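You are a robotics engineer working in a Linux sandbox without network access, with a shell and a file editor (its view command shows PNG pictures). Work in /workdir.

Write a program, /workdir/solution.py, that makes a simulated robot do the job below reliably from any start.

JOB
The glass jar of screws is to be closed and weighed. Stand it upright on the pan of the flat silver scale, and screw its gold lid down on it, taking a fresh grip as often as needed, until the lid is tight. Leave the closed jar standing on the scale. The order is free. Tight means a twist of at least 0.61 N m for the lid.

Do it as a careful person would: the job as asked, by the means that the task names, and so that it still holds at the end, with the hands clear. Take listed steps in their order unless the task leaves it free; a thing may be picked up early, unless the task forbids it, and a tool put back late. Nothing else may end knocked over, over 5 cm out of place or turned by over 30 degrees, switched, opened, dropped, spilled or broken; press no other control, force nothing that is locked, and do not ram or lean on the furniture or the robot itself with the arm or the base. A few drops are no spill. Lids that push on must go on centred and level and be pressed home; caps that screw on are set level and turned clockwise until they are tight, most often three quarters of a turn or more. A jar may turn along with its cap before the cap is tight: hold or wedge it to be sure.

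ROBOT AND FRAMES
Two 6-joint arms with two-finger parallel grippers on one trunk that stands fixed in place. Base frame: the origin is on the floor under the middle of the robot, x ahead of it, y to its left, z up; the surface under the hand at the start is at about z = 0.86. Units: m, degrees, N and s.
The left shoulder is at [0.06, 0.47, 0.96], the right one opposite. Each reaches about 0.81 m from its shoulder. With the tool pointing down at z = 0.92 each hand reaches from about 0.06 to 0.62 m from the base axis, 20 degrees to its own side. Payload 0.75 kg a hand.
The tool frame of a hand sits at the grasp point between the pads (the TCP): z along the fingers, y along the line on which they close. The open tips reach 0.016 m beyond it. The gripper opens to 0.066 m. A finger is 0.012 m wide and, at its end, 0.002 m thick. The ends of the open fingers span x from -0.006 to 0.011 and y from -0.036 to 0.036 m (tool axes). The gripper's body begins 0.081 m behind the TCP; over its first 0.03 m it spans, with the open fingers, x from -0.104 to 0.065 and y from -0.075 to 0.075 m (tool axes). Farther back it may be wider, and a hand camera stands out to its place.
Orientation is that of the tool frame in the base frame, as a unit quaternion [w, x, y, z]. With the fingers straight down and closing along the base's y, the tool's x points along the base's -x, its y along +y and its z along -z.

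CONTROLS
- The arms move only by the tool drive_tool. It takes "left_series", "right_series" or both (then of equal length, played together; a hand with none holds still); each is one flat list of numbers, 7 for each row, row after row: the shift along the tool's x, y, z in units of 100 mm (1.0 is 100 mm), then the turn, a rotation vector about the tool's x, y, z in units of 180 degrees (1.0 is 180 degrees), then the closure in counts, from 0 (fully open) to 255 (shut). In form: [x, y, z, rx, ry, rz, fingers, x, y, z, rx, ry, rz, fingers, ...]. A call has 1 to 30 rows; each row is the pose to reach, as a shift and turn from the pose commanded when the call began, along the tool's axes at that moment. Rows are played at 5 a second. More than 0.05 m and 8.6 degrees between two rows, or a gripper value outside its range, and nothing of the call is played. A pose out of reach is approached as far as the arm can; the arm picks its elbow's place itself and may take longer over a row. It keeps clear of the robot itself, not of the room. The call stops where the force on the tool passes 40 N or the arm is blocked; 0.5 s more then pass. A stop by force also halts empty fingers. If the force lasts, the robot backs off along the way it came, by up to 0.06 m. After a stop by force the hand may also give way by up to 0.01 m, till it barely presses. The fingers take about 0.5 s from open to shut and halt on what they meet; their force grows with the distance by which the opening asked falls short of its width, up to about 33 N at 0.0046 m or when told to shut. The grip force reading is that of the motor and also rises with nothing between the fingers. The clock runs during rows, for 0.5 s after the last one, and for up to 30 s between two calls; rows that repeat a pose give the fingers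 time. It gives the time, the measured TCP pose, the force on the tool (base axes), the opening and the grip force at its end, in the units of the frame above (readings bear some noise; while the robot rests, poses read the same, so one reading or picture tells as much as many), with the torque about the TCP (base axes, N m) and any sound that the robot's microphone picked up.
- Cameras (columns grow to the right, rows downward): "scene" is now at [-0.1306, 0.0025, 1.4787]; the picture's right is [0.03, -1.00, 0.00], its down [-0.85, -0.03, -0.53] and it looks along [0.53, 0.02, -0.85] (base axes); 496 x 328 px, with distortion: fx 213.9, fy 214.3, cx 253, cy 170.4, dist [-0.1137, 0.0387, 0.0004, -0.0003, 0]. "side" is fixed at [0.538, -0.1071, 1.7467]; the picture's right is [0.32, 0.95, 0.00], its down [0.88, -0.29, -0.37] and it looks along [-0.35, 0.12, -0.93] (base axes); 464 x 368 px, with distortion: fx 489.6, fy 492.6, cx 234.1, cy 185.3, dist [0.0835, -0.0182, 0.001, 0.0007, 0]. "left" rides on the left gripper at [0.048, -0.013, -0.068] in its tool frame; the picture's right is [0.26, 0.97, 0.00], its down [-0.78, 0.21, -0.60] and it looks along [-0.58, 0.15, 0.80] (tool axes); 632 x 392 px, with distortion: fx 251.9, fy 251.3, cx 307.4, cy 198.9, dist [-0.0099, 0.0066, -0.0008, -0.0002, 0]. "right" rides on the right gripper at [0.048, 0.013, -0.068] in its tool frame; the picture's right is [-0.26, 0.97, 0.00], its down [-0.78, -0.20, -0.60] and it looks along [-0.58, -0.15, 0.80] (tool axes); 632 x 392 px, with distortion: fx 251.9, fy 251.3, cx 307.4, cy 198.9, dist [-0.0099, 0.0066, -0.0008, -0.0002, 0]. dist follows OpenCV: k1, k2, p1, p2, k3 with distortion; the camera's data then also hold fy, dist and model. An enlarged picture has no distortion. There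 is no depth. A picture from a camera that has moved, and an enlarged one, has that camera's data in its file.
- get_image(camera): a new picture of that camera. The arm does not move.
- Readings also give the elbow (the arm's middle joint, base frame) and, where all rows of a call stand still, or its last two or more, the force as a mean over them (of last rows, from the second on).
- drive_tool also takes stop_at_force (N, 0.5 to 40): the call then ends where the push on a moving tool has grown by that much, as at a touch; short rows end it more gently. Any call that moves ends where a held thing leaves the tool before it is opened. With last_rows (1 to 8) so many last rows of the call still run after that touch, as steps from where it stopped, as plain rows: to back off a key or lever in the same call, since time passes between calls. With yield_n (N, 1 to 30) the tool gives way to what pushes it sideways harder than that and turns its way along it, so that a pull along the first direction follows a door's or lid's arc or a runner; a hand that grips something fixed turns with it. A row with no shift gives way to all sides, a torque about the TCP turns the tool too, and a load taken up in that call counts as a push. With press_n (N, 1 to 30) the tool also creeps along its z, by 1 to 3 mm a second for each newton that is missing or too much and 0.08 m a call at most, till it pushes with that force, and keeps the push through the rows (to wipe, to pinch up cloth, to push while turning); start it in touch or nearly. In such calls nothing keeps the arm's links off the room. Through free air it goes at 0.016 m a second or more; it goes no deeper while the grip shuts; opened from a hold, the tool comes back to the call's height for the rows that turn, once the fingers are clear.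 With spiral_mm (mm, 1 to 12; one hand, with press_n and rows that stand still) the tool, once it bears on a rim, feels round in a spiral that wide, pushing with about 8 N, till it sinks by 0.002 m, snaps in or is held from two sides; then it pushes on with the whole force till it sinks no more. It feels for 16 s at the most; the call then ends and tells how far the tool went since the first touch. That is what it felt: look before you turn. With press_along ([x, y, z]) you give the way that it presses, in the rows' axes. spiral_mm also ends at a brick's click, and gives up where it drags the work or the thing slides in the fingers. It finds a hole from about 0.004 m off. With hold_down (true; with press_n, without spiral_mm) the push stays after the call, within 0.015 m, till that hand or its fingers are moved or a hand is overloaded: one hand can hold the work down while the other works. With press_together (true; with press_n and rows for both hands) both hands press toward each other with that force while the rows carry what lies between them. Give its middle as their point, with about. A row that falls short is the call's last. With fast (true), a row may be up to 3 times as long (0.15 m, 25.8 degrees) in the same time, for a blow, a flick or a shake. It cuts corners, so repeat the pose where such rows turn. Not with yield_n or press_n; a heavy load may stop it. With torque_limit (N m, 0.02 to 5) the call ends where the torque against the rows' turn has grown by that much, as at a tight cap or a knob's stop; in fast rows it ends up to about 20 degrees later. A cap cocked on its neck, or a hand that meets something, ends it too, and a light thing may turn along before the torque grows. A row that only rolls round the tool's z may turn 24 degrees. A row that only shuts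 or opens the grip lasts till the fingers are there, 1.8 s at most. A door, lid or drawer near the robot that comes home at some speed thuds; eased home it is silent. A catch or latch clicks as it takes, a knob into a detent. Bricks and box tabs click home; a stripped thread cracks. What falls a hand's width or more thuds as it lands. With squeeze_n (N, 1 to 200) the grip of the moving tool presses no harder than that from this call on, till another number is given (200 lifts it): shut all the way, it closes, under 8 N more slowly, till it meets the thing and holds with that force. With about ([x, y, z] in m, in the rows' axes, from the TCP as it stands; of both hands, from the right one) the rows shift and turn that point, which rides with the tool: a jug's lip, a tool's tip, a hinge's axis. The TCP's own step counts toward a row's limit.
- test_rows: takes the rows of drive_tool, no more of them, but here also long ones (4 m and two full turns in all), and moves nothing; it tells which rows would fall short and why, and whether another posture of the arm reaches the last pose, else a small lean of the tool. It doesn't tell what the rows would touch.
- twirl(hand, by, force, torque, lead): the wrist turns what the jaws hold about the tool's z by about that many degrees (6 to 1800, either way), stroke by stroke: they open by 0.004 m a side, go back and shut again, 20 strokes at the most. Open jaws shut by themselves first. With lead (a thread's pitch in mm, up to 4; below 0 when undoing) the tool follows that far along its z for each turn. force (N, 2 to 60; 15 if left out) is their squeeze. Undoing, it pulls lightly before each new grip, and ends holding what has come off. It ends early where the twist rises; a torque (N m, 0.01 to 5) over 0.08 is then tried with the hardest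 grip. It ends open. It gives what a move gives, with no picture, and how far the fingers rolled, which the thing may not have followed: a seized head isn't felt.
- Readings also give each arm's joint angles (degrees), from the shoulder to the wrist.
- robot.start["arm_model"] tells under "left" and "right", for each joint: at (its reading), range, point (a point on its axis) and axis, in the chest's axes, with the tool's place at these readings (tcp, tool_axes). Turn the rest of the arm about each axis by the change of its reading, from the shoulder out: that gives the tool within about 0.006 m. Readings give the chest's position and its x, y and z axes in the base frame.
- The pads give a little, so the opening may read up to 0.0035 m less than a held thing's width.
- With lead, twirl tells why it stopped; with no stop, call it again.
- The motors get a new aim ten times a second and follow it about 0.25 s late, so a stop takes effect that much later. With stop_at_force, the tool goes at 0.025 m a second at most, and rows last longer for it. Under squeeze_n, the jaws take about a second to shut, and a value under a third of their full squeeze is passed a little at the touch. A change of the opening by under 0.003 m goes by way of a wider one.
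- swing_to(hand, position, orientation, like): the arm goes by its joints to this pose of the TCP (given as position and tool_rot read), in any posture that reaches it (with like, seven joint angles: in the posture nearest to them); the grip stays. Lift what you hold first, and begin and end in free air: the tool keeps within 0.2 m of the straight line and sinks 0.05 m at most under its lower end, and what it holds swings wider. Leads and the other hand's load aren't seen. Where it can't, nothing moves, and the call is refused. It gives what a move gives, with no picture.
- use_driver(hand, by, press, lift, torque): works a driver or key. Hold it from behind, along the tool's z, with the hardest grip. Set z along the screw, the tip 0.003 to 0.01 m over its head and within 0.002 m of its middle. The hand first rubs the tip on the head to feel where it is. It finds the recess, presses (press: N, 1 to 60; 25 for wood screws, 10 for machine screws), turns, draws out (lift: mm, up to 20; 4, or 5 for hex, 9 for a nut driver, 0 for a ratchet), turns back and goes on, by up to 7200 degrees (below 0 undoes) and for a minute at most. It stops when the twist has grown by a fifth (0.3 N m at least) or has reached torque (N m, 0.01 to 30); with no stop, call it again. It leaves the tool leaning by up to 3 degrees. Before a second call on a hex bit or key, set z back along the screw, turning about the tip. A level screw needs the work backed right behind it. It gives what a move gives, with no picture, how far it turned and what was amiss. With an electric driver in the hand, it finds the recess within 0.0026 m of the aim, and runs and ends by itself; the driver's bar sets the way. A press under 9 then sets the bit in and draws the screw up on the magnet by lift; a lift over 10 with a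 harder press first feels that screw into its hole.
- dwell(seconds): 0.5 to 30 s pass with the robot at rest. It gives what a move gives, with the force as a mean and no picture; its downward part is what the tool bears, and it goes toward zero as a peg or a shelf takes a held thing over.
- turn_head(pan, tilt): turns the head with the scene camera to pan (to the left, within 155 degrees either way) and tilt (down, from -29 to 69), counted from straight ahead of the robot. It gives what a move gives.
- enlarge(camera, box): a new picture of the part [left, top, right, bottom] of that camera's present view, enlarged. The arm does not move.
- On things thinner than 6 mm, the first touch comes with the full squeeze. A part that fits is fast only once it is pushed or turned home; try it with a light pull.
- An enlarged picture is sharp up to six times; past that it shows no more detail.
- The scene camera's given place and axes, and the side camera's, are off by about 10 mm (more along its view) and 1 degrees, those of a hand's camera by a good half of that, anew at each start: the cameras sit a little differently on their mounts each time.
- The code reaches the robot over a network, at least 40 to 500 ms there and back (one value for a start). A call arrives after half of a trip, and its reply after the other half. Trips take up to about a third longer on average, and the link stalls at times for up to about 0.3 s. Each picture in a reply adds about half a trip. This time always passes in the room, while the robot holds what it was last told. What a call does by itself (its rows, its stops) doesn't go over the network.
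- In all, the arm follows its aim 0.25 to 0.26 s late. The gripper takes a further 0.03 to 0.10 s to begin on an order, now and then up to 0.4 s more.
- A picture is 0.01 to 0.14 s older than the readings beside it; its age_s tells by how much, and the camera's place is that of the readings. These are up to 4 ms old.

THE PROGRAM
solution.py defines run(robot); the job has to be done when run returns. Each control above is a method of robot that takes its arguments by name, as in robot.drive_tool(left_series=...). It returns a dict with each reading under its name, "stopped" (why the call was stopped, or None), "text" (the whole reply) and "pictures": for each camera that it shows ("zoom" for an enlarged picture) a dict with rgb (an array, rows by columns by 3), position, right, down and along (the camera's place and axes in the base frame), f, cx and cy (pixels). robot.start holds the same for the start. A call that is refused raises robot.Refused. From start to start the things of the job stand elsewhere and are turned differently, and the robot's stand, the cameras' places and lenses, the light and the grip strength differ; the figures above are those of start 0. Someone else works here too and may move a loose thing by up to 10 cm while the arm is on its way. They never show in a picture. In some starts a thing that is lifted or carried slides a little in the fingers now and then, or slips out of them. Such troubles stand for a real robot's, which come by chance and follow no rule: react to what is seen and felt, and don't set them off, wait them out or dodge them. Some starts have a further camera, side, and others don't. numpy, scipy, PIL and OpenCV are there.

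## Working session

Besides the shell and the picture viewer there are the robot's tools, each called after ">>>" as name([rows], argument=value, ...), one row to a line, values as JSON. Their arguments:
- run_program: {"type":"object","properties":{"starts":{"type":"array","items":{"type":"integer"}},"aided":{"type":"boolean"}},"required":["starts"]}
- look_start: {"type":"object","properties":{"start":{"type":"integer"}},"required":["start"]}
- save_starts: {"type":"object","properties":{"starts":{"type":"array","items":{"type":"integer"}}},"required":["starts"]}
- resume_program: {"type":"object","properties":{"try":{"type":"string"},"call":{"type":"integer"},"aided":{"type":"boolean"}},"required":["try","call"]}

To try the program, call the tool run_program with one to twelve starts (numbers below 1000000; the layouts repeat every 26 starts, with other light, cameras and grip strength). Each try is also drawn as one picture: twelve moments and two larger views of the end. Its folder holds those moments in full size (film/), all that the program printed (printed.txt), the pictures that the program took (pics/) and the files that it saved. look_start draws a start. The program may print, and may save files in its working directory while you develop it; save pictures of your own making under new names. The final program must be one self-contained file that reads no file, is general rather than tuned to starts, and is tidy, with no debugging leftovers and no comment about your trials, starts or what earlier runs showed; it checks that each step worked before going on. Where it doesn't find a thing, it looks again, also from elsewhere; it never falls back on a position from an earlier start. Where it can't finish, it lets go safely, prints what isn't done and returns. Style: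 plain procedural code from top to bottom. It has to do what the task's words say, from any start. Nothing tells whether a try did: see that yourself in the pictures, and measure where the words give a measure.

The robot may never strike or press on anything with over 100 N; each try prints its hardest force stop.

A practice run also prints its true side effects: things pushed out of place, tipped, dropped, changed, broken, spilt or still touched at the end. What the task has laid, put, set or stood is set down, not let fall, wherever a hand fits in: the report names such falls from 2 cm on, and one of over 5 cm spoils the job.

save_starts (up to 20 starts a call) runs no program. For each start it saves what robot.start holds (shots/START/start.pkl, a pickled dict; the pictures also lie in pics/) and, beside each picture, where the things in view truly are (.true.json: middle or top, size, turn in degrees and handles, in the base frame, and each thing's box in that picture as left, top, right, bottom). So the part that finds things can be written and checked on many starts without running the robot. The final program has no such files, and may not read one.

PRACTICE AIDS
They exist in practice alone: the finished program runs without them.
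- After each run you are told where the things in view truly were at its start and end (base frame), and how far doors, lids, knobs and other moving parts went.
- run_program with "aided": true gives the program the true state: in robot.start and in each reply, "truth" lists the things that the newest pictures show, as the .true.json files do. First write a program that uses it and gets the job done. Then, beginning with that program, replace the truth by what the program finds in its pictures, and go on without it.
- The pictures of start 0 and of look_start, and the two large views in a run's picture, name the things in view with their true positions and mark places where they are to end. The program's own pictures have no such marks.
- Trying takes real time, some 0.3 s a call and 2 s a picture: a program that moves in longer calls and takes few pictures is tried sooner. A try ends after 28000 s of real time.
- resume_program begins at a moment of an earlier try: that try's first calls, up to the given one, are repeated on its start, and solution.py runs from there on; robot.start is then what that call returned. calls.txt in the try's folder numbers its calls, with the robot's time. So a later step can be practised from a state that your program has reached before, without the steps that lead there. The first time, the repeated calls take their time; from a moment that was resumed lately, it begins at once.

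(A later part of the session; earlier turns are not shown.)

View /workdir/dev/a.png

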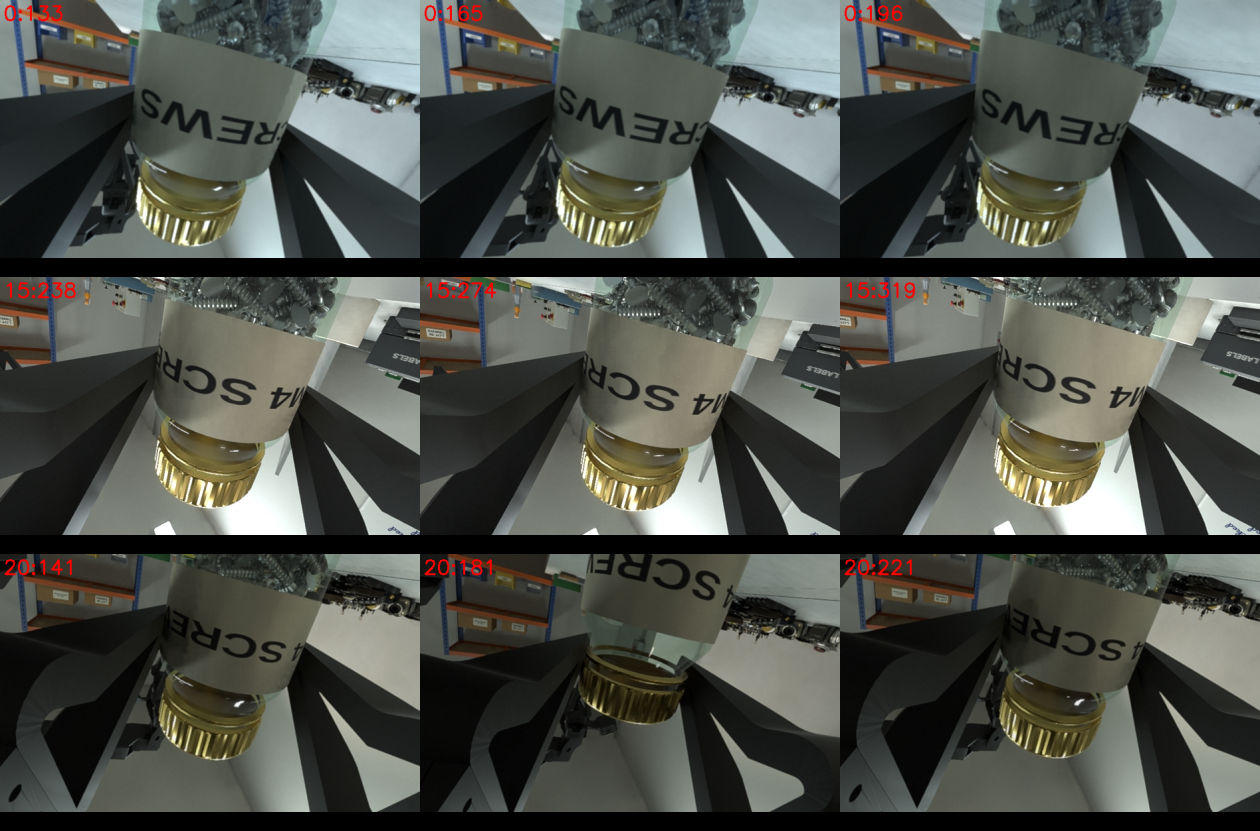

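```bash
cd /workdir/dev && cat p1.py p2.py
```

```text
"""Close the jar of screws and stand it on the scale.

The left hand holds the jar on the bench from the side while the right hand screws the lid on
from above; then the left hand carries the jar to the pan. Each stage begins with a fresh look
at the bench, so a thing that was moved or that slipped is simply taken up where it now is.
Lengths are in metres and angles in degrees, except for joints and rotation vectors (radians).
"""
import cv2
import numpy as np
from scipy.ndimage import map_coordinates
from scipy.spatial.transform import Rotation

# The things. Shapes are cylinders: radius, top and bottom, counted from the thing's middle.
BENCH = 0.86
LID = (0.0255, 0.007, -0.007)
COLLAR = (0.0255, 0.001, -0.001)    # the gold ring under the jar's neck
CAP = (0.0255, 0.007, -0.015)       # the lid on the jar, which looks one with the collar
LID_LYING = 0.0075                  # over what the lid lies on
COLLAR_HEIGHT = 0.077               # over the jar's foot, as are the next two
RIM_HEIGHT = 0.093
LID_CLOSED = 0.090
SCALE_HALF = np.array([0.11, 0.085])
SCALE_HEIGHT = 0.018
PAN = np.array([0.018, 0.0, 0.0])   # from the scale's middle, as are the next two
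BUTTON = np.array([-0.086, -0.057, 0.0])
DISPLAY = np.array([-0.086, 0.0, 0.0])
TWIST_WANTED = 0.90                 # N m as the wrist reads it, its own friction included
TWIST_ENOUGH = 0.76

# The robot.
UP = np.array([0.0, 0.0, 1.0])
FINGERS_DOWN = np.diag([-1.0, 1.0, -1.0])
SHOULDER = {'left': np.array([0.06, 0.47, 0.96]), 'right': np.array([0.06, -0.47, 0.96])}
JOINTS = [0, 1, 3, 4, 5, 6]
WRIST_REACH = 0.585
WRIST_TO_TCP = 0.2
SIDE_TILT = 75                      # of the left hand, from straight down
TRAVEL = BENCH + 0.15
PADS = np.array([0.001, 0.0, 0.0115])   # where the middle of a held lid is, in tool axes
FINGER_EDGES = [((0.0080, 0.0025, 0.0145), (0.0122, 0.0109, -0.0055), 12),
                ((-0.0010, 0.0, 0.0160), (0.0070, 0.0, 0.0160), 8),
                ((-0.0146, 0.0034, -0.0195), (-0.0024, 0.0, 0.0145), 12)]
OPEN, SHUT = 0, 255


# ---------------------------------------------------------------- geometry

def check(condition, trouble):
    if not condition:
        raise RuntimeError(trouble)


def length(vector):
    return np.linalg.norm(vector, axis=-1)


def unit(vector):
    return vector / length(vector)[..., None]


def turn(vector):
    return Rotation.from_rotvec(vector).as_matrix()


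def turn_of(matrix):
    return Rotation.from_matrix(matrix).as_rotvec()


def yawed(angle):
    return turn(UP * np.radians(angle))


def squared_up(matrix):
    left, _, right = np.linalg.svd(matrix)
    return left @ right


def bearing(vector):
    return np.degrees(np.arctan2(vector[1], vector[0]))


def slope(axis):
    return np.degrees(np.arccos(np.clip(axis[2], -1, 1)))


def at_height(point, height):
    return np.array([point[0], point[1], height])


def arm_axes(hand, point):
    """Outward, sideways and up for the arm that reaches to the point."""
    return yawed(bearing(point - SHOULDER[hand]))


def from_shoulder(hand, angle, distance, height):
    return at_height(SHOULDER[hand] + distance * yawed(angle)[:, 0], height)


# ---------------------------------------------------------------- the arms

def forward(model, joints):
    """The tool's place, axes and Jacobian at these joint angles."""
    axes, origin, hinges = np.eye(3), UP * SHOULDER['left'], []
    for index, angle in zip(JOINTS, joints):
        axis, point = unit(np.array(model['axis'][index])), np.array(model['point'][index])
        hinges.append((axes @ axis, axes @ point + origin))
        step = turn(axis * (angle - np.radians(model['at'][index])))
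        origin, axes = origin + axes @ (point - step @ point), axes @ step
    place = axes @ model['tcp'] + origin
    jacobian = np.array([np.r_[np.cross(axis, place - point), axis] for axis, point in hinges]).T
    return place, axes @ squared_up(np.transpose(model['tool_axes'])), jacobian


def inverse(model, place, axes, joints):
    for _ in range(30):
        got_place, got_axes, jacobian = forward(model, joints)
        error = np.r_[place - got_place, turn_of(axes @ got_axes.T)]
        if np.abs(error).max() < 1e-5:
            break
        step = jacobian.T @ np.linalg.solve(jacobian @ jacobian.T + 1e-5 * np.eye(6), error)
        joints = joints + np.clip(step, -0.3, 0.3)
    return joints


def read_pose(bot, hand):
    reply = bot['reply']
    return np.array(reply[hand + '_position']), Rotation.from_quat(np.roll(reply[hand + '_tool_rot'], -1)).as_matrix()


def pose(bot, hand):
    """The tool's pose, put right by the lean that its camera has shown."""
    place, axes = read_pose(bot, hand)
    arm = arm_axes(hand, place)
    return place, arm @ bot['lean'][hand] @ arm.T @ axes


def opening(bot, hand):
    return bot['reply'][hand + '_gripper_width']


def sag_and_play(joints):
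    """A joint moves only when its command leads by more than the play, to either side of the sag."""
    lever = np.sin(joints[1] + 0.2)
    return (np.radians([0, -0.8 - 1.05 * lever, -0.3, 0, -0.1, 0]),
            np.radians([0.11, 0.78 + 0.55 * lever, 0.4, 0.13, 0.24, 0.15]))


def read_joints(bot, hand):
    return inverse(bot['model'][hand], *read_pose(bot, hand), np.radians(bot['reply'][hand + '_joint angles'])[JOINTS])


def feel_command(bot, hand):
    """The joint angles that the motors are pulling toward, told by their effort."""
    reply = bot['reply'] = bot['robot'].dwell(seconds=1.5)
    joints, force = read_joints(bot, hand), np.array(reply[hand + '_force'])
    _, axes, jacobian = forward(bot['model'][hand], joints)
    effort = jacobian.T @ np.r_[force, reply[hand + '_ft_torque'] - np.cross(WRIST_TO_TCP * axes[:, 2], force)]
    return joints - (effort - [0, 0.7, 0.2, 0, 0, 0]) * np.radians([0.25, 0.34, 0.2, 0.8, 0.5, 4.0])


def drive(bot, hand, rows, **options):
    """Play rows of shift (m) and turn (radians); returns why the call stopped, or None."""
    series = [np.r_[row[:3] * 10, row[3:] / np.pi, bot['closure'][hand]] for row in np.array(rows, float)]
    bot['reply'] = bot['robot'].drive_tool(**{hand + '_series': np.ravel(series).tolist()}, **options)
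    if np.any(rows) or options or bot['reply']['stopped']:
        bot['command'][hand] = None
    return bot['reply']['stopped']


def command_joints(bot, hand, path):
    """Take the command along a path of joint angles that begins at the present command."""
    poses = [forward(bot['model'][hand], joints + sag_and_play(joints)[0])[:2] for joints in path + path[-1:]]
    for first in range(0, len(poses) - 1, 30):
        start, start_axes = poses[first]
        stopped = drive(bot, hand, [np.r_[start_axes.T @ (place - start), turn_of(start_axes.T @ axes)]
                                    for place, axes in poses[first + 1:first + 31]])
        check(not stopped, f'the {hand} arm stopped: {stopped}')
    bot['command'][hand] = path[-1]


def relax(bot, hand, bear_down=0.0):
    """Take the strain out of the arm, so that it neither creeps nor springs when it lets go."""
    command = feel_command(bot, hand)
    say('relax', hand, np.degrees(command - read_joints(bot, hand)).round(2), v=1)  #D
    command_joints(bot, hand, list(np.linspace(command, read_joints(bot, hand) + np.radians([0, bear_down, 0, 0, 0, 0]), 3)))


def tilt_to_reach(hand, place):
    """The least outward tilt from straight down with which the tool gets to the place."""
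    out, _, up = arm_axes(hand, place).T @ (place - SHOULDER[hand])
    tilts = np.radians(np.arange(0, 60, 0.5))
    wrist = np.hypot(out - WRIST_TO_TCP * np.sin(tilts), up + WRIST_TO_TCP * np.cos(tilts))
    return np.degrees(tilts[np.maximum(wrist, WRIST_REACH).argmin()])


def move(bot, hand, target, step=0.03):
    """Go round the shoulder to the target, ending in the hand's stance (outward tilt, wrist spin)."""
    command = feel_command(bot, hand) if bot['command'][hand] is None else bot['command'][hand]
    place, axes = pose(bot, hand)
    tilt, spin = bot['stance'][hand]
    offsets = place - SHOULDER[hand], target - SHOULDER[hand]
    angles = Rotation.from_matrix(arm_axes(hand, place).T @ axes @ FINGERS_DOWN).as_euler('YXZ', degrees=True)
    start = np.r_[bearing(offsets[0]), length(offsets[0][:2]), place[2], angles]
    end = np.r_[bearing(offsets[1]), length(offsets[1][:2]), target[2], -max(tilt, tilt_to_reach(hand, target)), 0, -spin]
    count = int(max(1, length(target - place) / step, np.abs(end - start)[[0, 3, 4, 5]].sum() / 6)) + 1
    joints = before = read_joints(bot, hand)
    path, lead = [command], command - joints
    for knot in np.linspace(start, end, count + 1)[1:]:
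        attitude = Rotation.from_euler('YXZ', knot[3:], degrees=True).as_matrix() @ FINGERS_DOWN
        ahead = inverse(bot['model'][hand], from_shoulder(hand, *knot[:3]),
                        yawed(knot[0]) @ bot['lean'][hand].T @ attitude, joints)
        play = sag_and_play(ahead)[1]
        lead = np.clip(lead + 20 * (ahead - joints), np.minimum(lead, -play), np.maximum(lead, play))
        if len(path) == 1:
            path = list(np.linspace(command, joints + lead, 2 + int(np.abs(joints + lead - command).max() / 0.012)))
        joints = ahead
        path.append(joints + lead)
    command_joints(bot, hand, path)
    reached = read_joints(bot, hand)
    moved = np.abs(reached - before) > np.radians(0.25)
    bot['command'][hand] = reached + np.clip(np.where(moved, lead, path[-1] - reached), -play, play)
    miss = length((pose(bot, hand)[0] - target) * [1, 1, 0.6])
    say('  move', hand[0], target.round(3), 'err', ((pose(bot, hand)[0] - target) * 1000).round(1), 'q', np.round(bot['reply'][hand + '_joint angles'])[4:], v=1)  #D
    check(miss < 0.04, f'the {hand} hand did not get where it was sent')
    return miss


def settle(bot, hand, target, within=0.001, step=0.012):
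    for _ in range(5):
        if move(bot, hand, target, step) < within:
            break


def set_fingers(bot, hand, closure):
    bot['closure'][hand] = closure
    drive(bot, hand, np.zeros((1, 6)))
    say('fingers', hand, closure, opening(bot, hand), bot['reply'][hand + '_grasp_force'], bot['reply']['stopped'] or '')  #D
    return opening(bot, hand)


# ---------------------------------------------------------------- pictures

def project(view, points):
    local = (points - view['position']) @ view['axes']
    depth = np.maximum(local[..., 2], 0.005)
    x, y = local[..., 0] / depth, local[..., 1] / depth
    if 'dist' in view:
        k1, k2, p1, p2, k3 = view['dist']
        r = np.minimum(x * x + y * y, 3)
        gain = 1 + r * (k1 + r * (k2 + r * k3))
        x, y = x * gain + 2 * p1 * x * y + p2 * (r + 2 * x * x), y * gain + p1 * (r + 2 * y * y) + 2 * p2 * x * y
    return np.stack([view['cx'] + view['f'] * x, view['cy'] + view.get('fy', view['f']) * y], -1)


def pixels_per_metre(view, point):
    return view['f'] / max((point - view['position']) @ view['axes'][:, 2], 0.02)


def along_ray(view, point, height):
    """The point at this height that the camera sees in line with the given one."""
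    ray = point - view['position']
    return view['position'] + ray * (height - view['position'][2]) / ray[2]


def sample(image, pixels):
    return map_coordinates(image, [pixels[..., 1], pixels[..., 0]], order=1, mode='nearest')


def greyness(view):
    return cv2.GaussianBlur(view['rgb'].astype(np.float32).mean(2), (0, 0), 0.7)


def colour_cast(picture):
    colours = picture['rgb'].reshape(-1, 3).astype(float)
    plain = colours[(colours.min(1) > 50) & (colours.max(1) < np.minimum(245, 1.5 * colours.min(1)))]
    return np.median(plain / plain.mean(1, keepdims=True), 0) if len(plain) else np.ones(3)


def goldness(picture, cast):
    rgb = cv2.GaussianBlur(picture['rgb'].astype(np.float32), (0, 0), 0.8) / np.float32(cast)
    return (np.minimum(rgb[..., 0], rgb[..., 1] * 1.15) - rgb[..., 2]) / (rgb.mean(2) + 100)


def find_edges(image, pixels, normals, reach):
    """Where the image rises most along each normal, and by how much."""
    offsets = np.arange(-reach - 1, reach + 1.1, 0.25)
    profiles = sample(image, pixels[:, None] + offsets[None, :, None] * normals[:, None])
    rises = profiles[:, 8:] - profiles[:, :-8]
    best = rises.argmax(1)
    return pixels + offsets[best + 4][:, None] * normals, rises.max(1) * ((best > 0) & (best < rises.shape[1] - 1))


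def pull_to_edges(draw, values, spreads, edges, normals, weights, tolerance):
    """Robust least squares: the values, expected near zero, with which draw(values) lies on the edges."""
    for _ in range(4):
        pixels = draw(values)
        misses = ((pixels - edges) * normals).sum(1)
        jacobian = np.array([((draw(values + nudge) - pixels) * normals).sum(1) for nudge in np.eye(6) * 1e-5]).T / 1e-5
        weighted = jacobian.T * weights / (1 + (misses / tolerance) ** 2)
        values = values - np.linalg.solve(weighted @ jacobian + np.diag(spreads ** -2), weighted @ misses + values / spreads ** 2)
    return values, np.abs(((draw(values) - edges) * normals).sum(1))


def camera_mount(picture, hand, width):
    """The hand camera's place and axes in the tool frame, fitted to the outline of the fingers."""
    side = 1 if hand == 'left' else -1
    axes = squared_up([[0.256 * side, -0.7756, -0.577], [0.9667, 0.2053 * side, 0.153 * side], [0, -0.5969, 0.8023]])
    place = np.array([0.0475, -0.0126 * side, -0.0678])
    view = dict(picture, position=place, axes=axes)
    points, tangents = [], []
    for finger in (-1, 1):
        for first, last, count in FINGER_EDGES:
            edge = (np.linspace(first, last, count) + [0, width / 2, 0]) * [1, finger, 1]
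            points += list(edge)
            tangents += [(edge[-1] - edge[0]) * finger / 100] * count
    points = np.array(points)
    normals = unit(project(view, points + tangents) - project(view, points))[:, ::-1] * [1, -1]
    grey = greyness(view)
    soft = cv2.GaussianBlur(np.clip(grey, 35, 75), (0, 0), 1.5)
    shifts = np.mgrid[-12:13, -12:13, -24:25:2].reshape(3, -1).T * 0.001 @ axes.T
    pixels = project(view, points - shifts[:, None])
    contrast = (sample(soft, pixels + 3 * normals) - sample(soft, pixels - 3 * normals)).sum(1)
    values = np.r_[shifts[contrast.argmax()], 0, 0, 0]

    def draw(values):
        return project(dict(view, position=place + values[:3], axes=axes @ turn(values[3:])), points)

    for reach in (5, 3, 2):
        edges, rises = find_edges(grey, draw(values), normals, reach)
        values, misses = pull_to_edges(draw, values, np.full(6, 0.02), edges, normals, rises > 15, reach / 5)
    say('mount', hand, (values[:3] * 1000).round(1), np.degrees(values[3:]).round(1), np.mean((rises > 15) & (misses < 0.6)))  #D
    check(np.mean((rises > 15) & (misses < 0.6)) > 0.6, f'the {hand} camera does not show its fingers')
    return place + values[:3], axes @ turn(values[3:])


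def close_up(bot, camera, point, radius):
    """An enlarged picture of what lies round the point, with its camera's pose and its goldness."""
    whole = bot['pictures'][camera]
    if camera in SHOULDER:
        place, axes = pose(bot, camera)
        mount_place, mount_axes = bot['mount'][camera]
        where = {'position': place + axes @ mount_place, 'axes': axes @ mount_axes}
    else:
        where = {'position': np.array(whole['position']), 'axes': np.c_[whole['right'], whole['down'], whole['along']]}
    whole = dict(whole, **where)
    size = np.array(whole['rgb'].shape[1::-1])
    half = min(radius * pixels_per_metre(whole, point), size[1] / 2)
    middle = np.clip(project(whole, point), half, size - half)
    box = np.r_[middle - half, middle + half].astype(int).tolist()
    picture = bot['robot'].enlarge(camera=camera, box=box)['pictures']['zoom']
    return dict(picture, gold=goldness(picture, bot['cast'][camera]), **where)


def outline(view, middle, axis, shape, count):
    """Points on a cylinder's outline as the camera sees it (from its middle), and their outward normals."""
    across = unit(np.cross(axis, [0.3, 0.9, 0.1]))
    angles = np.linspace(0, 2 * np.pi, 120, endpoint=False)[:, None]
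    circle = shape[0] * (np.cos(angles) * across + np.sin(angles) * np.cross(axis, across))
    points = np.vstack([circle + axis * shape[1], circle + axis * shape[2]])
    pixels = project(view, middle + points)
    hull = cv2.convexHull(pixels.astype(np.float32), returnPoints=False)[:, 0]
    hull = np.r_[hull, hull[0]]
    sides = np.diff(pixels[hull], axis=0)
    run_up = np.r_[0, np.cumsum(length(sides))]
    marks = np.linspace(0, run_up[-1], count, endpoint=False)
    normals = unit(sides[np.searchsorted(run_up, marks, 'right') - 1])[:, ::-1] * [1, -1]
    return np.array([np.interp(marks, run_up, column) for column in points[hull].T]).T, normals


def seek_gold(view, guess, shape, span, depth):
    """The place near the guess where an upright gold cylinder suits the picture best."""
    points, normals = outline(view, guess, UP, shape, 40)
    ray = unit(guess - view['position'])
    across = unit(np.cross(ray, view['axes'][:, 1]))
    step = max(0.001, span / 20)
    grid = np.mgrid[-span:span + 1e-6:step, -span:span + 1e-6:step, -depth:depth + 1e-6:4 * step]
    places = guess + grid.reshape(3, -1).T @ [across, np.cross(ray, across), ray]
    pixels = project(view, places[:, None] + points)
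    gap = normals * max(1.5, step * pixels_per_metre(view, guess))
    contrast = sample(view['gold'], pixels - gap) - sample(view['gold'], pixels + gap)
    return places[np.clip(contrast, -0.08, 0.08).mean(1).argmax()]


def fit_gold(view, guess, shape, lean, rise=0.05):
    """Fit a cylinder to the gold outline: its middle, its axis and the share of the outline that was seen.

    lean and rise say how far it may be off upright and off the guessed height. A cap may also be longer or shorter.
    """
    values, spreads = np.zeros(6), np.array([0.05, 0.05, rise, lean, lean, 0.001 if shape == CAP else 1e-6])

    def draw(values):
        stretched = points - np.outer((shape[1] - points[:, 2]) / (shape[1] - shape[2]), UP * values[5])
        return project(view, guess + values[:3] + stretched @ turn(np.r_[values[3:5], 0]).T)

    for reach in (0.003, 0.002, 0.0015, 0.001, 0.001):
        axes = turn(np.r_[values[3:5], 0])
        points, normals = outline(view, guess + values[:3], axes[:, 2], shape, 90)
        points = points @ axes
        reach = max(2, reach * pixels_per_metre(view, guess))
        edges, rises = find_edges(-view['gold'], draw(values), normals, reach)
        weights = np.clip(rises / 0.05 - 0.4, 0, 1)
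        values, misses = pull_to_edges(draw, values, spreads, edges, normals, weights, reach / 5)
    seen = (weights > 0.3) & (misses < reach / 2)
    dbg(view, draw(values), seen, '%.1f' % (values[5] * 1000) if shape == CAP else '')  #D
    return guess + values[:3], turn(np.r_[values[3:5], 0])[:, 2], seen.mean()
```

```bash
cd /workdir/dev && cat p3.py p4.py
```

```text
# ---------------------------------------------------------------- finding the things

def level_grid(middle, cell):
    """A level patch of points round the middle, to see a picture as if from straight above."""
    x, y = np.mgrid[-0.25:0.25:cell, -0.27:0.27:cell]
    return middle + np.stack([x, y, np.zeros_like(x)], -1)


def round_about(plan, radius):
    """For each cell of the plan, its values on a circle of that many cells."""
    angles = np.linspace(0, 2 * np.pi, 24, endpoint=False)
    shifts = np.rint(radius * np.c_[np.cos(angles), np.sin(angles)]).astype(int)
    return np.array([np.roll(plan, shift, (0, 1)) for shift in shifts])


def peaks(score, grid, least, count):
    score, found = cv2.GaussianBlur(score, (0, 0), 1), []
    while len(found) < count and score.max() > least:
        found.append(grid[np.unravel_index(score.argmax(), score.shape)])
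        score[length(grid - found[-1]) < 0.03] = 0
    return found


def rectangle(half):
    """Points along the sides of a level rectangle, and their outward normals."""
    normals = np.repeat([[1, 0, 0], [0, 1, 0], [-1, 0, 0], [0, -1, 0]], 10, 0)
    along = np.cross(UP, normals) * np.tile(np.linspace(-0.8, 0.8, 10), 4)[:, None]
    return (normals + along) * np.r_[half, 0], normals


def find_scale(view, middle):
    """The middle of the scale's top and its axes, from its dark button, its display and its rim; or None."""
    shade = np.log(greyness(view) + 10)
    grid = level_grid(at_height(middle, BENCH + SCALE_HEIGHT), 0.0015)
    plan = sample(shade, project(view, grid))
    darkness = np.clip(round_about(plan, 9.5) - round_about(plan, 5), -0.5, 0.5).mean(0) / 0.5
    display, display_out = rectangle([0.012, 0.030])
    rim, rim_out = rectangle(SCALE_HALF)
    rim = rim[:, None] + rim_out[:, None] * np.arange(-0.006, 0.0061, 0.0015)[:, None]
    best, found = 0.6, None
    for button in peaks(darkness, grid, 0.6, 6):
        for angle in range(0, 360, 2):
            axes = yawed(angle)
            centre = button - axes @ BUTTON
            outside, inside, across = (sample(shade, project(view, centre + points @ axes.T)) for points in
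                                       (DISPLAY + display + 0.003 * display_out, DISPLAY + display - 0.003 * display_out, rim))
            score = (0.7 * np.clip((outside - inside) / 0.15, -1, 1).mean()
                     + 0.3 * np.clip(np.abs(np.diff(across)).max(1) / 0.08, 0, 1).mean())
            if score > best:
                best, found = score, (centre, axes)
    say('scale', found and (found[0].round(3), round(bearing(found[1][:, 0]))), round(best, 2))  #D
    return found


def off_scale(scale, points):
    """How far the points lie outside the scale's outline (below zero inside it)."""
    beyond = np.abs(((points - scale[0]) @ scale[1])[..., :2]) - SCALE_HALF
    return length(np.maximum(beyond, 0)) + np.minimum(beyond.max(-1), 0)


def find_gold(bot, camera, view, middle, scale):
    """The round gold things in the view, as (share of the outline seen, name, the place of their foot)."""
    grid = level_grid(at_height(middle, BENCH + 0.05), 0.0015)
    plan = sample(view['gold'], project(view, grid))
    roundness = np.clip(round_about(cv2.dilate(plan, np.ones((4, 4))), 16) - round_about(plan, 27) - 0.04, 0, 0.06)
    found = []
    for spot in peaks(roundness.mean(0) / 0.06, grid, 0.5, 4):
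        near, options = close_up(bot, camera, spot, 0.06), []
        for name, shape, height in (('lid', LID, LID_LYING), ('open jar', COLLAR, COLLAR_HEIGHT), ('capped jar', CAP, LID_CLOSED)):
            ground = BENCH
            if scale and off_scale(scale, along_ray(near, spot, BENCH + SCALE_HEIGHT + height)) < 0:
                ground += SCALE_HEIGHT
            guess = seek_gold(near, along_ray(near, spot, ground + height), shape, 0.014, 0.008)
            place, _, seen = fit_gold(near, guess, shape, 0.003)
            say('   ', name, place.round(3), round(seen, 2), v=1)  #D
            if abs(place[2] - ground - height) < 0.038:
                options.append((seen, name, at_height(along_ray(near, place, ground + height), ground)))
        found += sorted(options, key=lambda option: option[0] - 0.2 * (option[1] == 'open jar'))[-1:]
    return [option for option in found if option[0] > 0.55]


def bare_bench(view, middle, foot):
    """Points on the bench, and how far each is from its edge and from all but the thing that stands at foot."""
    cell = 0.005
    grid = level_grid(at_height(middle, BENCH), cell)
    pixels = project(view, grid)
    plan = np.log(sample(cv2.medianBlur(view['rgb'], 5).mean(2), pixels) + 10)
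    bare = (cv2.morphologyEx(plan, cv2.MORPH_GRADIENT, np.ones((2, 2))) < 0.15) & (plan > np.median(plan) - 0.6)
    bare &= ((pixels > 0) & (pixels < view['rgb'].shape[1::-1])).all(-1)
    for hidden in np.linspace(foot, along_ray(view, foot + UP * COLLAR_HEIGHT, foot[2]), 8):
        bare |= length((grid - hidden)[..., :2]) < 0.04
    parts = cv2.connectedComponents(bare.astype(np.uint8), connectivity=4)[1]
    bench = np.pad(parts == np.bincount(parts[bare]).argmax(), 1).astype(np.uint8)
    room = cv2.distanceTransform(bench, cv2.DIST_L2, 5)[1:-1, 1:-1] * cell
    keep('room', np.hstack([np.exp(plan), np.minimum(room, 0.06) * 4000])[::-1, ::-1])  #D
    return grid.reshape(-1, 3), room.ravel()


def viewpoints(bot):
    """Bring the cameras to bear one after another; yields a camera and the patch of bench to look at."""
    patches = [np.array([x, y, BENCH + 0.03]) for x, y in ((0.39, 0.12), (0.39, -0.14), (0.39, -0.33), (0.58, -0.1))]
    for pan, tilt in ((0, 50), (-15, 42)):
        bot['reply'] = bot['robot'].turn_head(pan=pan, tilt=tilt)
        bot['pictures']['scene'] = bot['robot'].get_image(camera='scene')['pictures']['scene']
        yield from (('scene', patch) for patch in patches)
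    if 'side' in bot['pictures']:
        yield from (('side', patch) for patch in patches)
    for angle in (20, 55):
        bot['stance']['right'] = (0, 0)
        move(bot, 'right', from_shoulder('right', angle, 0.3, BENCH + 0.27))
        yield 'right', from_shoulder('right', angle, 0.5, BENCH + 0.03)


def survey(bot):
    """Find the scale, the jar and the lid, looking from more and more places until all are seen."""
    scene, surest = {'scale': None, 'jar': None, 'lid': None, 'capped': False}, {'jar': 0, 'lid': 0}
    for camera, patch in viewpoints(bot):
        view = close_up(bot, camera, patch, 0.18)
        scene['scale'] = scene['scale'] or find_scale(view, patch)
        for seen, name, foot in find_gold(bot, camera, view, patch, scene['scale']):
            thing = name.split()[-1]
            say('found', camera, name, foot.round(3), round(seen, 2))  #D
            if seen > surest[thing] - 0.05:
                surest[thing], scene[thing] = seen, foot
                scene['room', thing] = bare_bench(view, patch, foot)
                if thing == 'jar':
                    scene['capped'] = name == 'capped jar'
        if patch[1] < 0 and scene['scale'] and surest['jar'] > 0.75 and (scene['capped'] or surest['lid'] > 0.75):
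            break
    tr()  #D
    check(scene['scale'], 'the scale is not to be seen')
    check(surest['jar'], 'the jar is not to be seen standing')
    check(scene['capped'] or surest['lid'], 'the lid is not to be seen')
    return scene


def look(bot, hand, guess, shape, span, level=False):
    """The middle of an upright thing near the hand. With level, its axis also tells how the hand leans."""
    view = close_up(bot, hand, guess, 0.032 + span)
    guess = seek_gold(view, guess, shape, span, max(span, 0.008))
    middle, axis, seen = fit_gold(view, guess, shape, 0.1 if shape == COLLAR or hand == 'left' else 0.004)
    say('look', hand[0], middle.round(4), np.degrees(axis[:2]).round(1), 'seen %.2f' % seen, 'rel', ((middle - pose(bot, hand)[0]) * 1000).round(1))  #D
    check(seen > 0.5, f'the {hand} hand does not find the {"lid" if shape == LID else "jar"} where it was')
    if level and seen > 0.7 and slope(axis) < 9:
        place, arm = pose(bot, hand)[0], arm_axes(hand, middle)
        righting = turn(np.cross(axis, UP))
        bot['lean'][hand] = arm.T @ righting @ arm @ bot['lean'][hand]
        middle = place + righting @ (middle - place)
    return middle


def look_at_held_lid(bot, offset):
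    """The middle of the lid between the right fingers (in tool axes), and its axis."""
    place, axes = pose(bot, 'right')
    view = close_up(bot, 'right', place + axes @ offset, 0.04)
    guess = seek_gold(view, place + axes @ offset, LID, 0.008, 0.008)
    middle, axis, seen = fit_gold(view, guess, LID, 0.1)
    say('held lid', (axes.T @ (middle - place) * 1000).round(1), 'at', middle.round(4), np.degrees(axis[:2]).round(1), 'seen %.2f' % seen, opening(bot, 'right'))  #D
    check(seen > 0.4 and opening(bot, 'right') > 0.04, 'the lid has left the hand')
    return axes.T @ (middle - place), axis


def look_past_lid(bot, guess, offset, span):
    """The middle of the collar, whose height is known, from the part that the held lid leaves in view."""
    place, axes = pose(bot, 'right')
    view = close_up(bot, 'right', guess, 0.032 + span)
    lid = place + axes @ offset
    cover = project(view, lid + outline(view, lid, UP, np.add(LID, (0.002, 0.002, -0.003)), 60)[0])
    cv2.fillConvexPoly(view['gold'], cover.astype(np.int32), 0)
    middle = along_ray(view, seek_gold(view, guess, COLLAR, span, 0), guess[2])
    middle, _, seen = fit_gold(view, middle, COLLAR, 0.002, 0.0002)
    say('past lid', middle.round(4), 'seen %.2f' % seen)  #D
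    check(seen > 0.25, 'the right hand does not find the jar where it was')
    return at_height(middle, guess[2])


# ---------------------------------------------------------------- where to work

def camera_margin(scale, points):
    """How far the low camera of the left hand keeps from the scale while that hand holds a jar at the points."""
    return off_scale(scale, points - 0.105 * unit((points - SHOULDER['left']) * [1, 1, 0])) - 0.03


def working_margin(scene, thing, points):
    """By how much the points suit as the place of the jar or of the lid: in reach and with room for the hands."""
    left, right = (length((points - SHOULDER[hand])[..., :2]) for hand in ('left', 'right'))
    if thing == 'lid':
        return np.min([0.57 - right, right - 0.22, length((points - scene['jar'])[..., :2]) - 0.055], 0)
    margins = [0.52 - right, right - 0.25, 0.745 - left, left - 0.5, camera_margin(scene['scale'], points)]
    if not scene['capped']:
        margins.append(length((points - scene['lid'])[..., :2]) - 0.065)
    return np.min(margins, 0)


def choose_place(scene, thing):
    """The bare place on the bench that suits the thing, not far from where it is."""
    points, room = scene['room', thing]
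    margin = np.min([working_margin(scene, thing, points), room - 0.025, off_scale(scene['scale'], points) - 0.04], 0)
    best = (np.minimum(margin, 0.04) - 0.03 * length(points - scene[thing])).argmax()
    say('place for', thing, points[best].round(3), 'margin %.3f room %.3f' % (margin[best], room[best]))  #D
    check(margin[best] > 0.008, f'there is no free place for the {thing}')
    return points[best]


# ---------------------------------------------------------------- handling

def rest_place(hand):
    return from_shoulder(hand, -20, 0.4, BENCH + 0.17) if hand == 'left' else from_shoulder(hand, 5, 0.25, BENCH + 0.24)


def set_down(bot, hand, target):
    """Lower what the hand holds until it bears, which should be with the tool at about the target."""
    move(bot, hand, target + UP * 0.012, 0.012)
    stalls = 0
    while stalls < 2 and pose(bot, hand)[0][2] > target[2] - 0.025:
        before = pose(bot, hand)[0][2]
        move(bot, hand, at_height(target, before - 0.005), 0.002)
        say('   lower', ((pose(bot, hand)[0] - target) * 1000).round(1))  #D
        stalls = stalls + 1 if before - pose(bot, hand)[0][2] < 0.002 else 0
    bot['taken from'][hand] = None


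def withdraw(bot, hand):
    """Put back whatever the hand has lifted, let go, and go to its resting place."""
    origin = bot['taken from'][hand]
    if origin is not None and opening(bot, hand) > 0.03:
        move(bot, hand, at_height(origin, max(pose(bot, hand)[0][2], origin[2] + 0.015)))
        set_down(bot, hand, origin)
    bot['taken from'][hand] = None
    if bot['closure'][hand] != OPEN:
        relax(bot, hand)
        set_fingers(bot, hand, OPEN)
    place = pose(bot, hand)[0]
    if length(place - rest_place(hand)) < 0.03:
        return
    if hand == 'left':
        back = -arm_axes(hand, place)[:, 0]
        move(bot, hand, place + 0.03 * back + 0.035 * UP, 0.008)
        move(bot, hand, at_height(place + 0.09 * back, place[2] + 0.05))
        move(bot, hand, from_shoulder(hand, bearing(-back), 0.38, TRAVEL))
    else:
        if place[2] < TRAVEL:
            move(bot, hand, place + 0.025 * UP, 0.008)
            move(bot, hand, at_height(place, TRAVEL + 0.02))
        move(bot, hand, from_shoulder(hand, bearing(place - SHOULDER[hand]) - 10, 0.28, TRAVEL + 0.05))
        bot['stance'][hand] = (0, 0)
    move(bot, hand, rest_place(hand))


def withdraw_both(bot):
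    """The right hand leaves first, unless it needs the left out of the way to put the lid back."""
    for hand in ('right', 'left') if bot['taken from']['right'] is None else ('left', 'right'):
        withdraw(bot, hand)


def take_from_above(bot, middle, shape, spin, tilt=0):
    """Grip the lid, or the jar's neck, with the right hand. Returns the thing's middle as that hand sees it."""
    bot['stance']['right'] = (tilt, spin)
    move(bot, 'right', at_height(middle, max(TRAVEL, middle[2] + 0.08)))
    middle = look(bot, 'right', middle, shape, 0.04)
    for gap, span in ((0.05, 0.015), (0.02, 0.008), (0, 0.006), (0, 0)):
        pads = pose(bot, 'right')[1] @ PADS
        target = middle - pads + UP * (gap + (0.009 if shape == COLLAR else 0))
        if length(target - pose(bot, 'right')[0]) > 0.001:
            settle(bot, 'right', target, 0.001 + gap / 12)
        if span:
            middle = look(bot, 'right', middle, shape, span, level=shape == COLLAR and gap == 0.02)
    width = set_fingers(bot, 'right', SHUT)
    tr()  #D
    check(0.038 < width < 0.054, 'the right hand closed on nothing that fits')
    bot['taken from']['right'] = pose(bot, 'right')[0]
    return middle


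def bring_nearer(bot, scene, thing):
    """Move the jar or the lid, low over the bench, to where the hands can work with it."""
    foot, goal = scene[thing], choose_place(scene, thing)
    shape, height = (LID, LID_LYING) if thing == 'lid' else (CAP, LID_CLOSED) if scene['capped'] else (COLLAR, COLLAR_HEIGHT)
    way = np.linspace(foot, goal, 20)
    other = scene['jar' if thing == 'lid' else 'lid']
    lift = 0.016 if off_scale(scene['scale'], way).min() > 0.045 else 0.036
    if not scene['capped'] and length((way - other)[:, :2]).min() < (0.075 if thing == 'jar' else 0.14):
        lift = 0.036 if thing == 'jar' else 0.115
    tilt = tilt_to_reach('right', foot + UP * (height + 0.04) + 0.015 * arm_axes('right', foot)[:, 0])
    take_from_above(bot, foot + UP * height, shape, 0, tilt)
    start = pose(bot, 'right')[0]
    settle(bot, 'right', start + UP * lift, 0.004)
    move(bot, 'right', at_height(start + goal - foot, start[2] + lift), 0.015)
    set_down(bot, 'right', start + goal - foot)


def hold_jar(bot, foot, capped, grip_height=0.056):
    """Grip the jar from the side with the left hand, coming down past its narrower top. Returns that top."""
    shape, height = (CAP, LID_CLOSED) if capped else (COLLAR, COLLAR_HEIGHT)
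    top = foot + UP * height
    distance = length((top - SHOULDER['left'])[:2])
    move(bot, 'left', from_shoulder('left', bearing(top - SHOULDER['left']), 0.35, TRAVEL))
    for back, span in ((np.clip(distance - 0.33, 0.08, 0.14), 0.05), (0.06, 0.016), (0.006, 0.01), (0.006, 0.006)):
        out = arm_axes('left', top)[:, 0]
        settle(bot, 'left', top - out * back + UP * (LID_CLOSED - height), 0.0015 + back / 25, 0.02)
        top = look(bot, 'left', top, shape, span, level=back < 0.07)
    settle(bot, 'left', top - out * 0.006 + UP * (max(grip_height, COLLAR_HEIGHT) - height), 0.0012, 0.008)
    settle(bot, 'left', top - out * 0.006 + UP * (grip_height - height), 0.0015, 0.006)
    width = set_fingers(bot, 'left', SHUT)
    tr()  #D
    check((0.054 if grip_height < COLLAR_HEIGHT else 0.045) < width < 0.063, 'the left hand did not get hold of the jar')
    relax(bot, 'left', 0.5)
    return top
```

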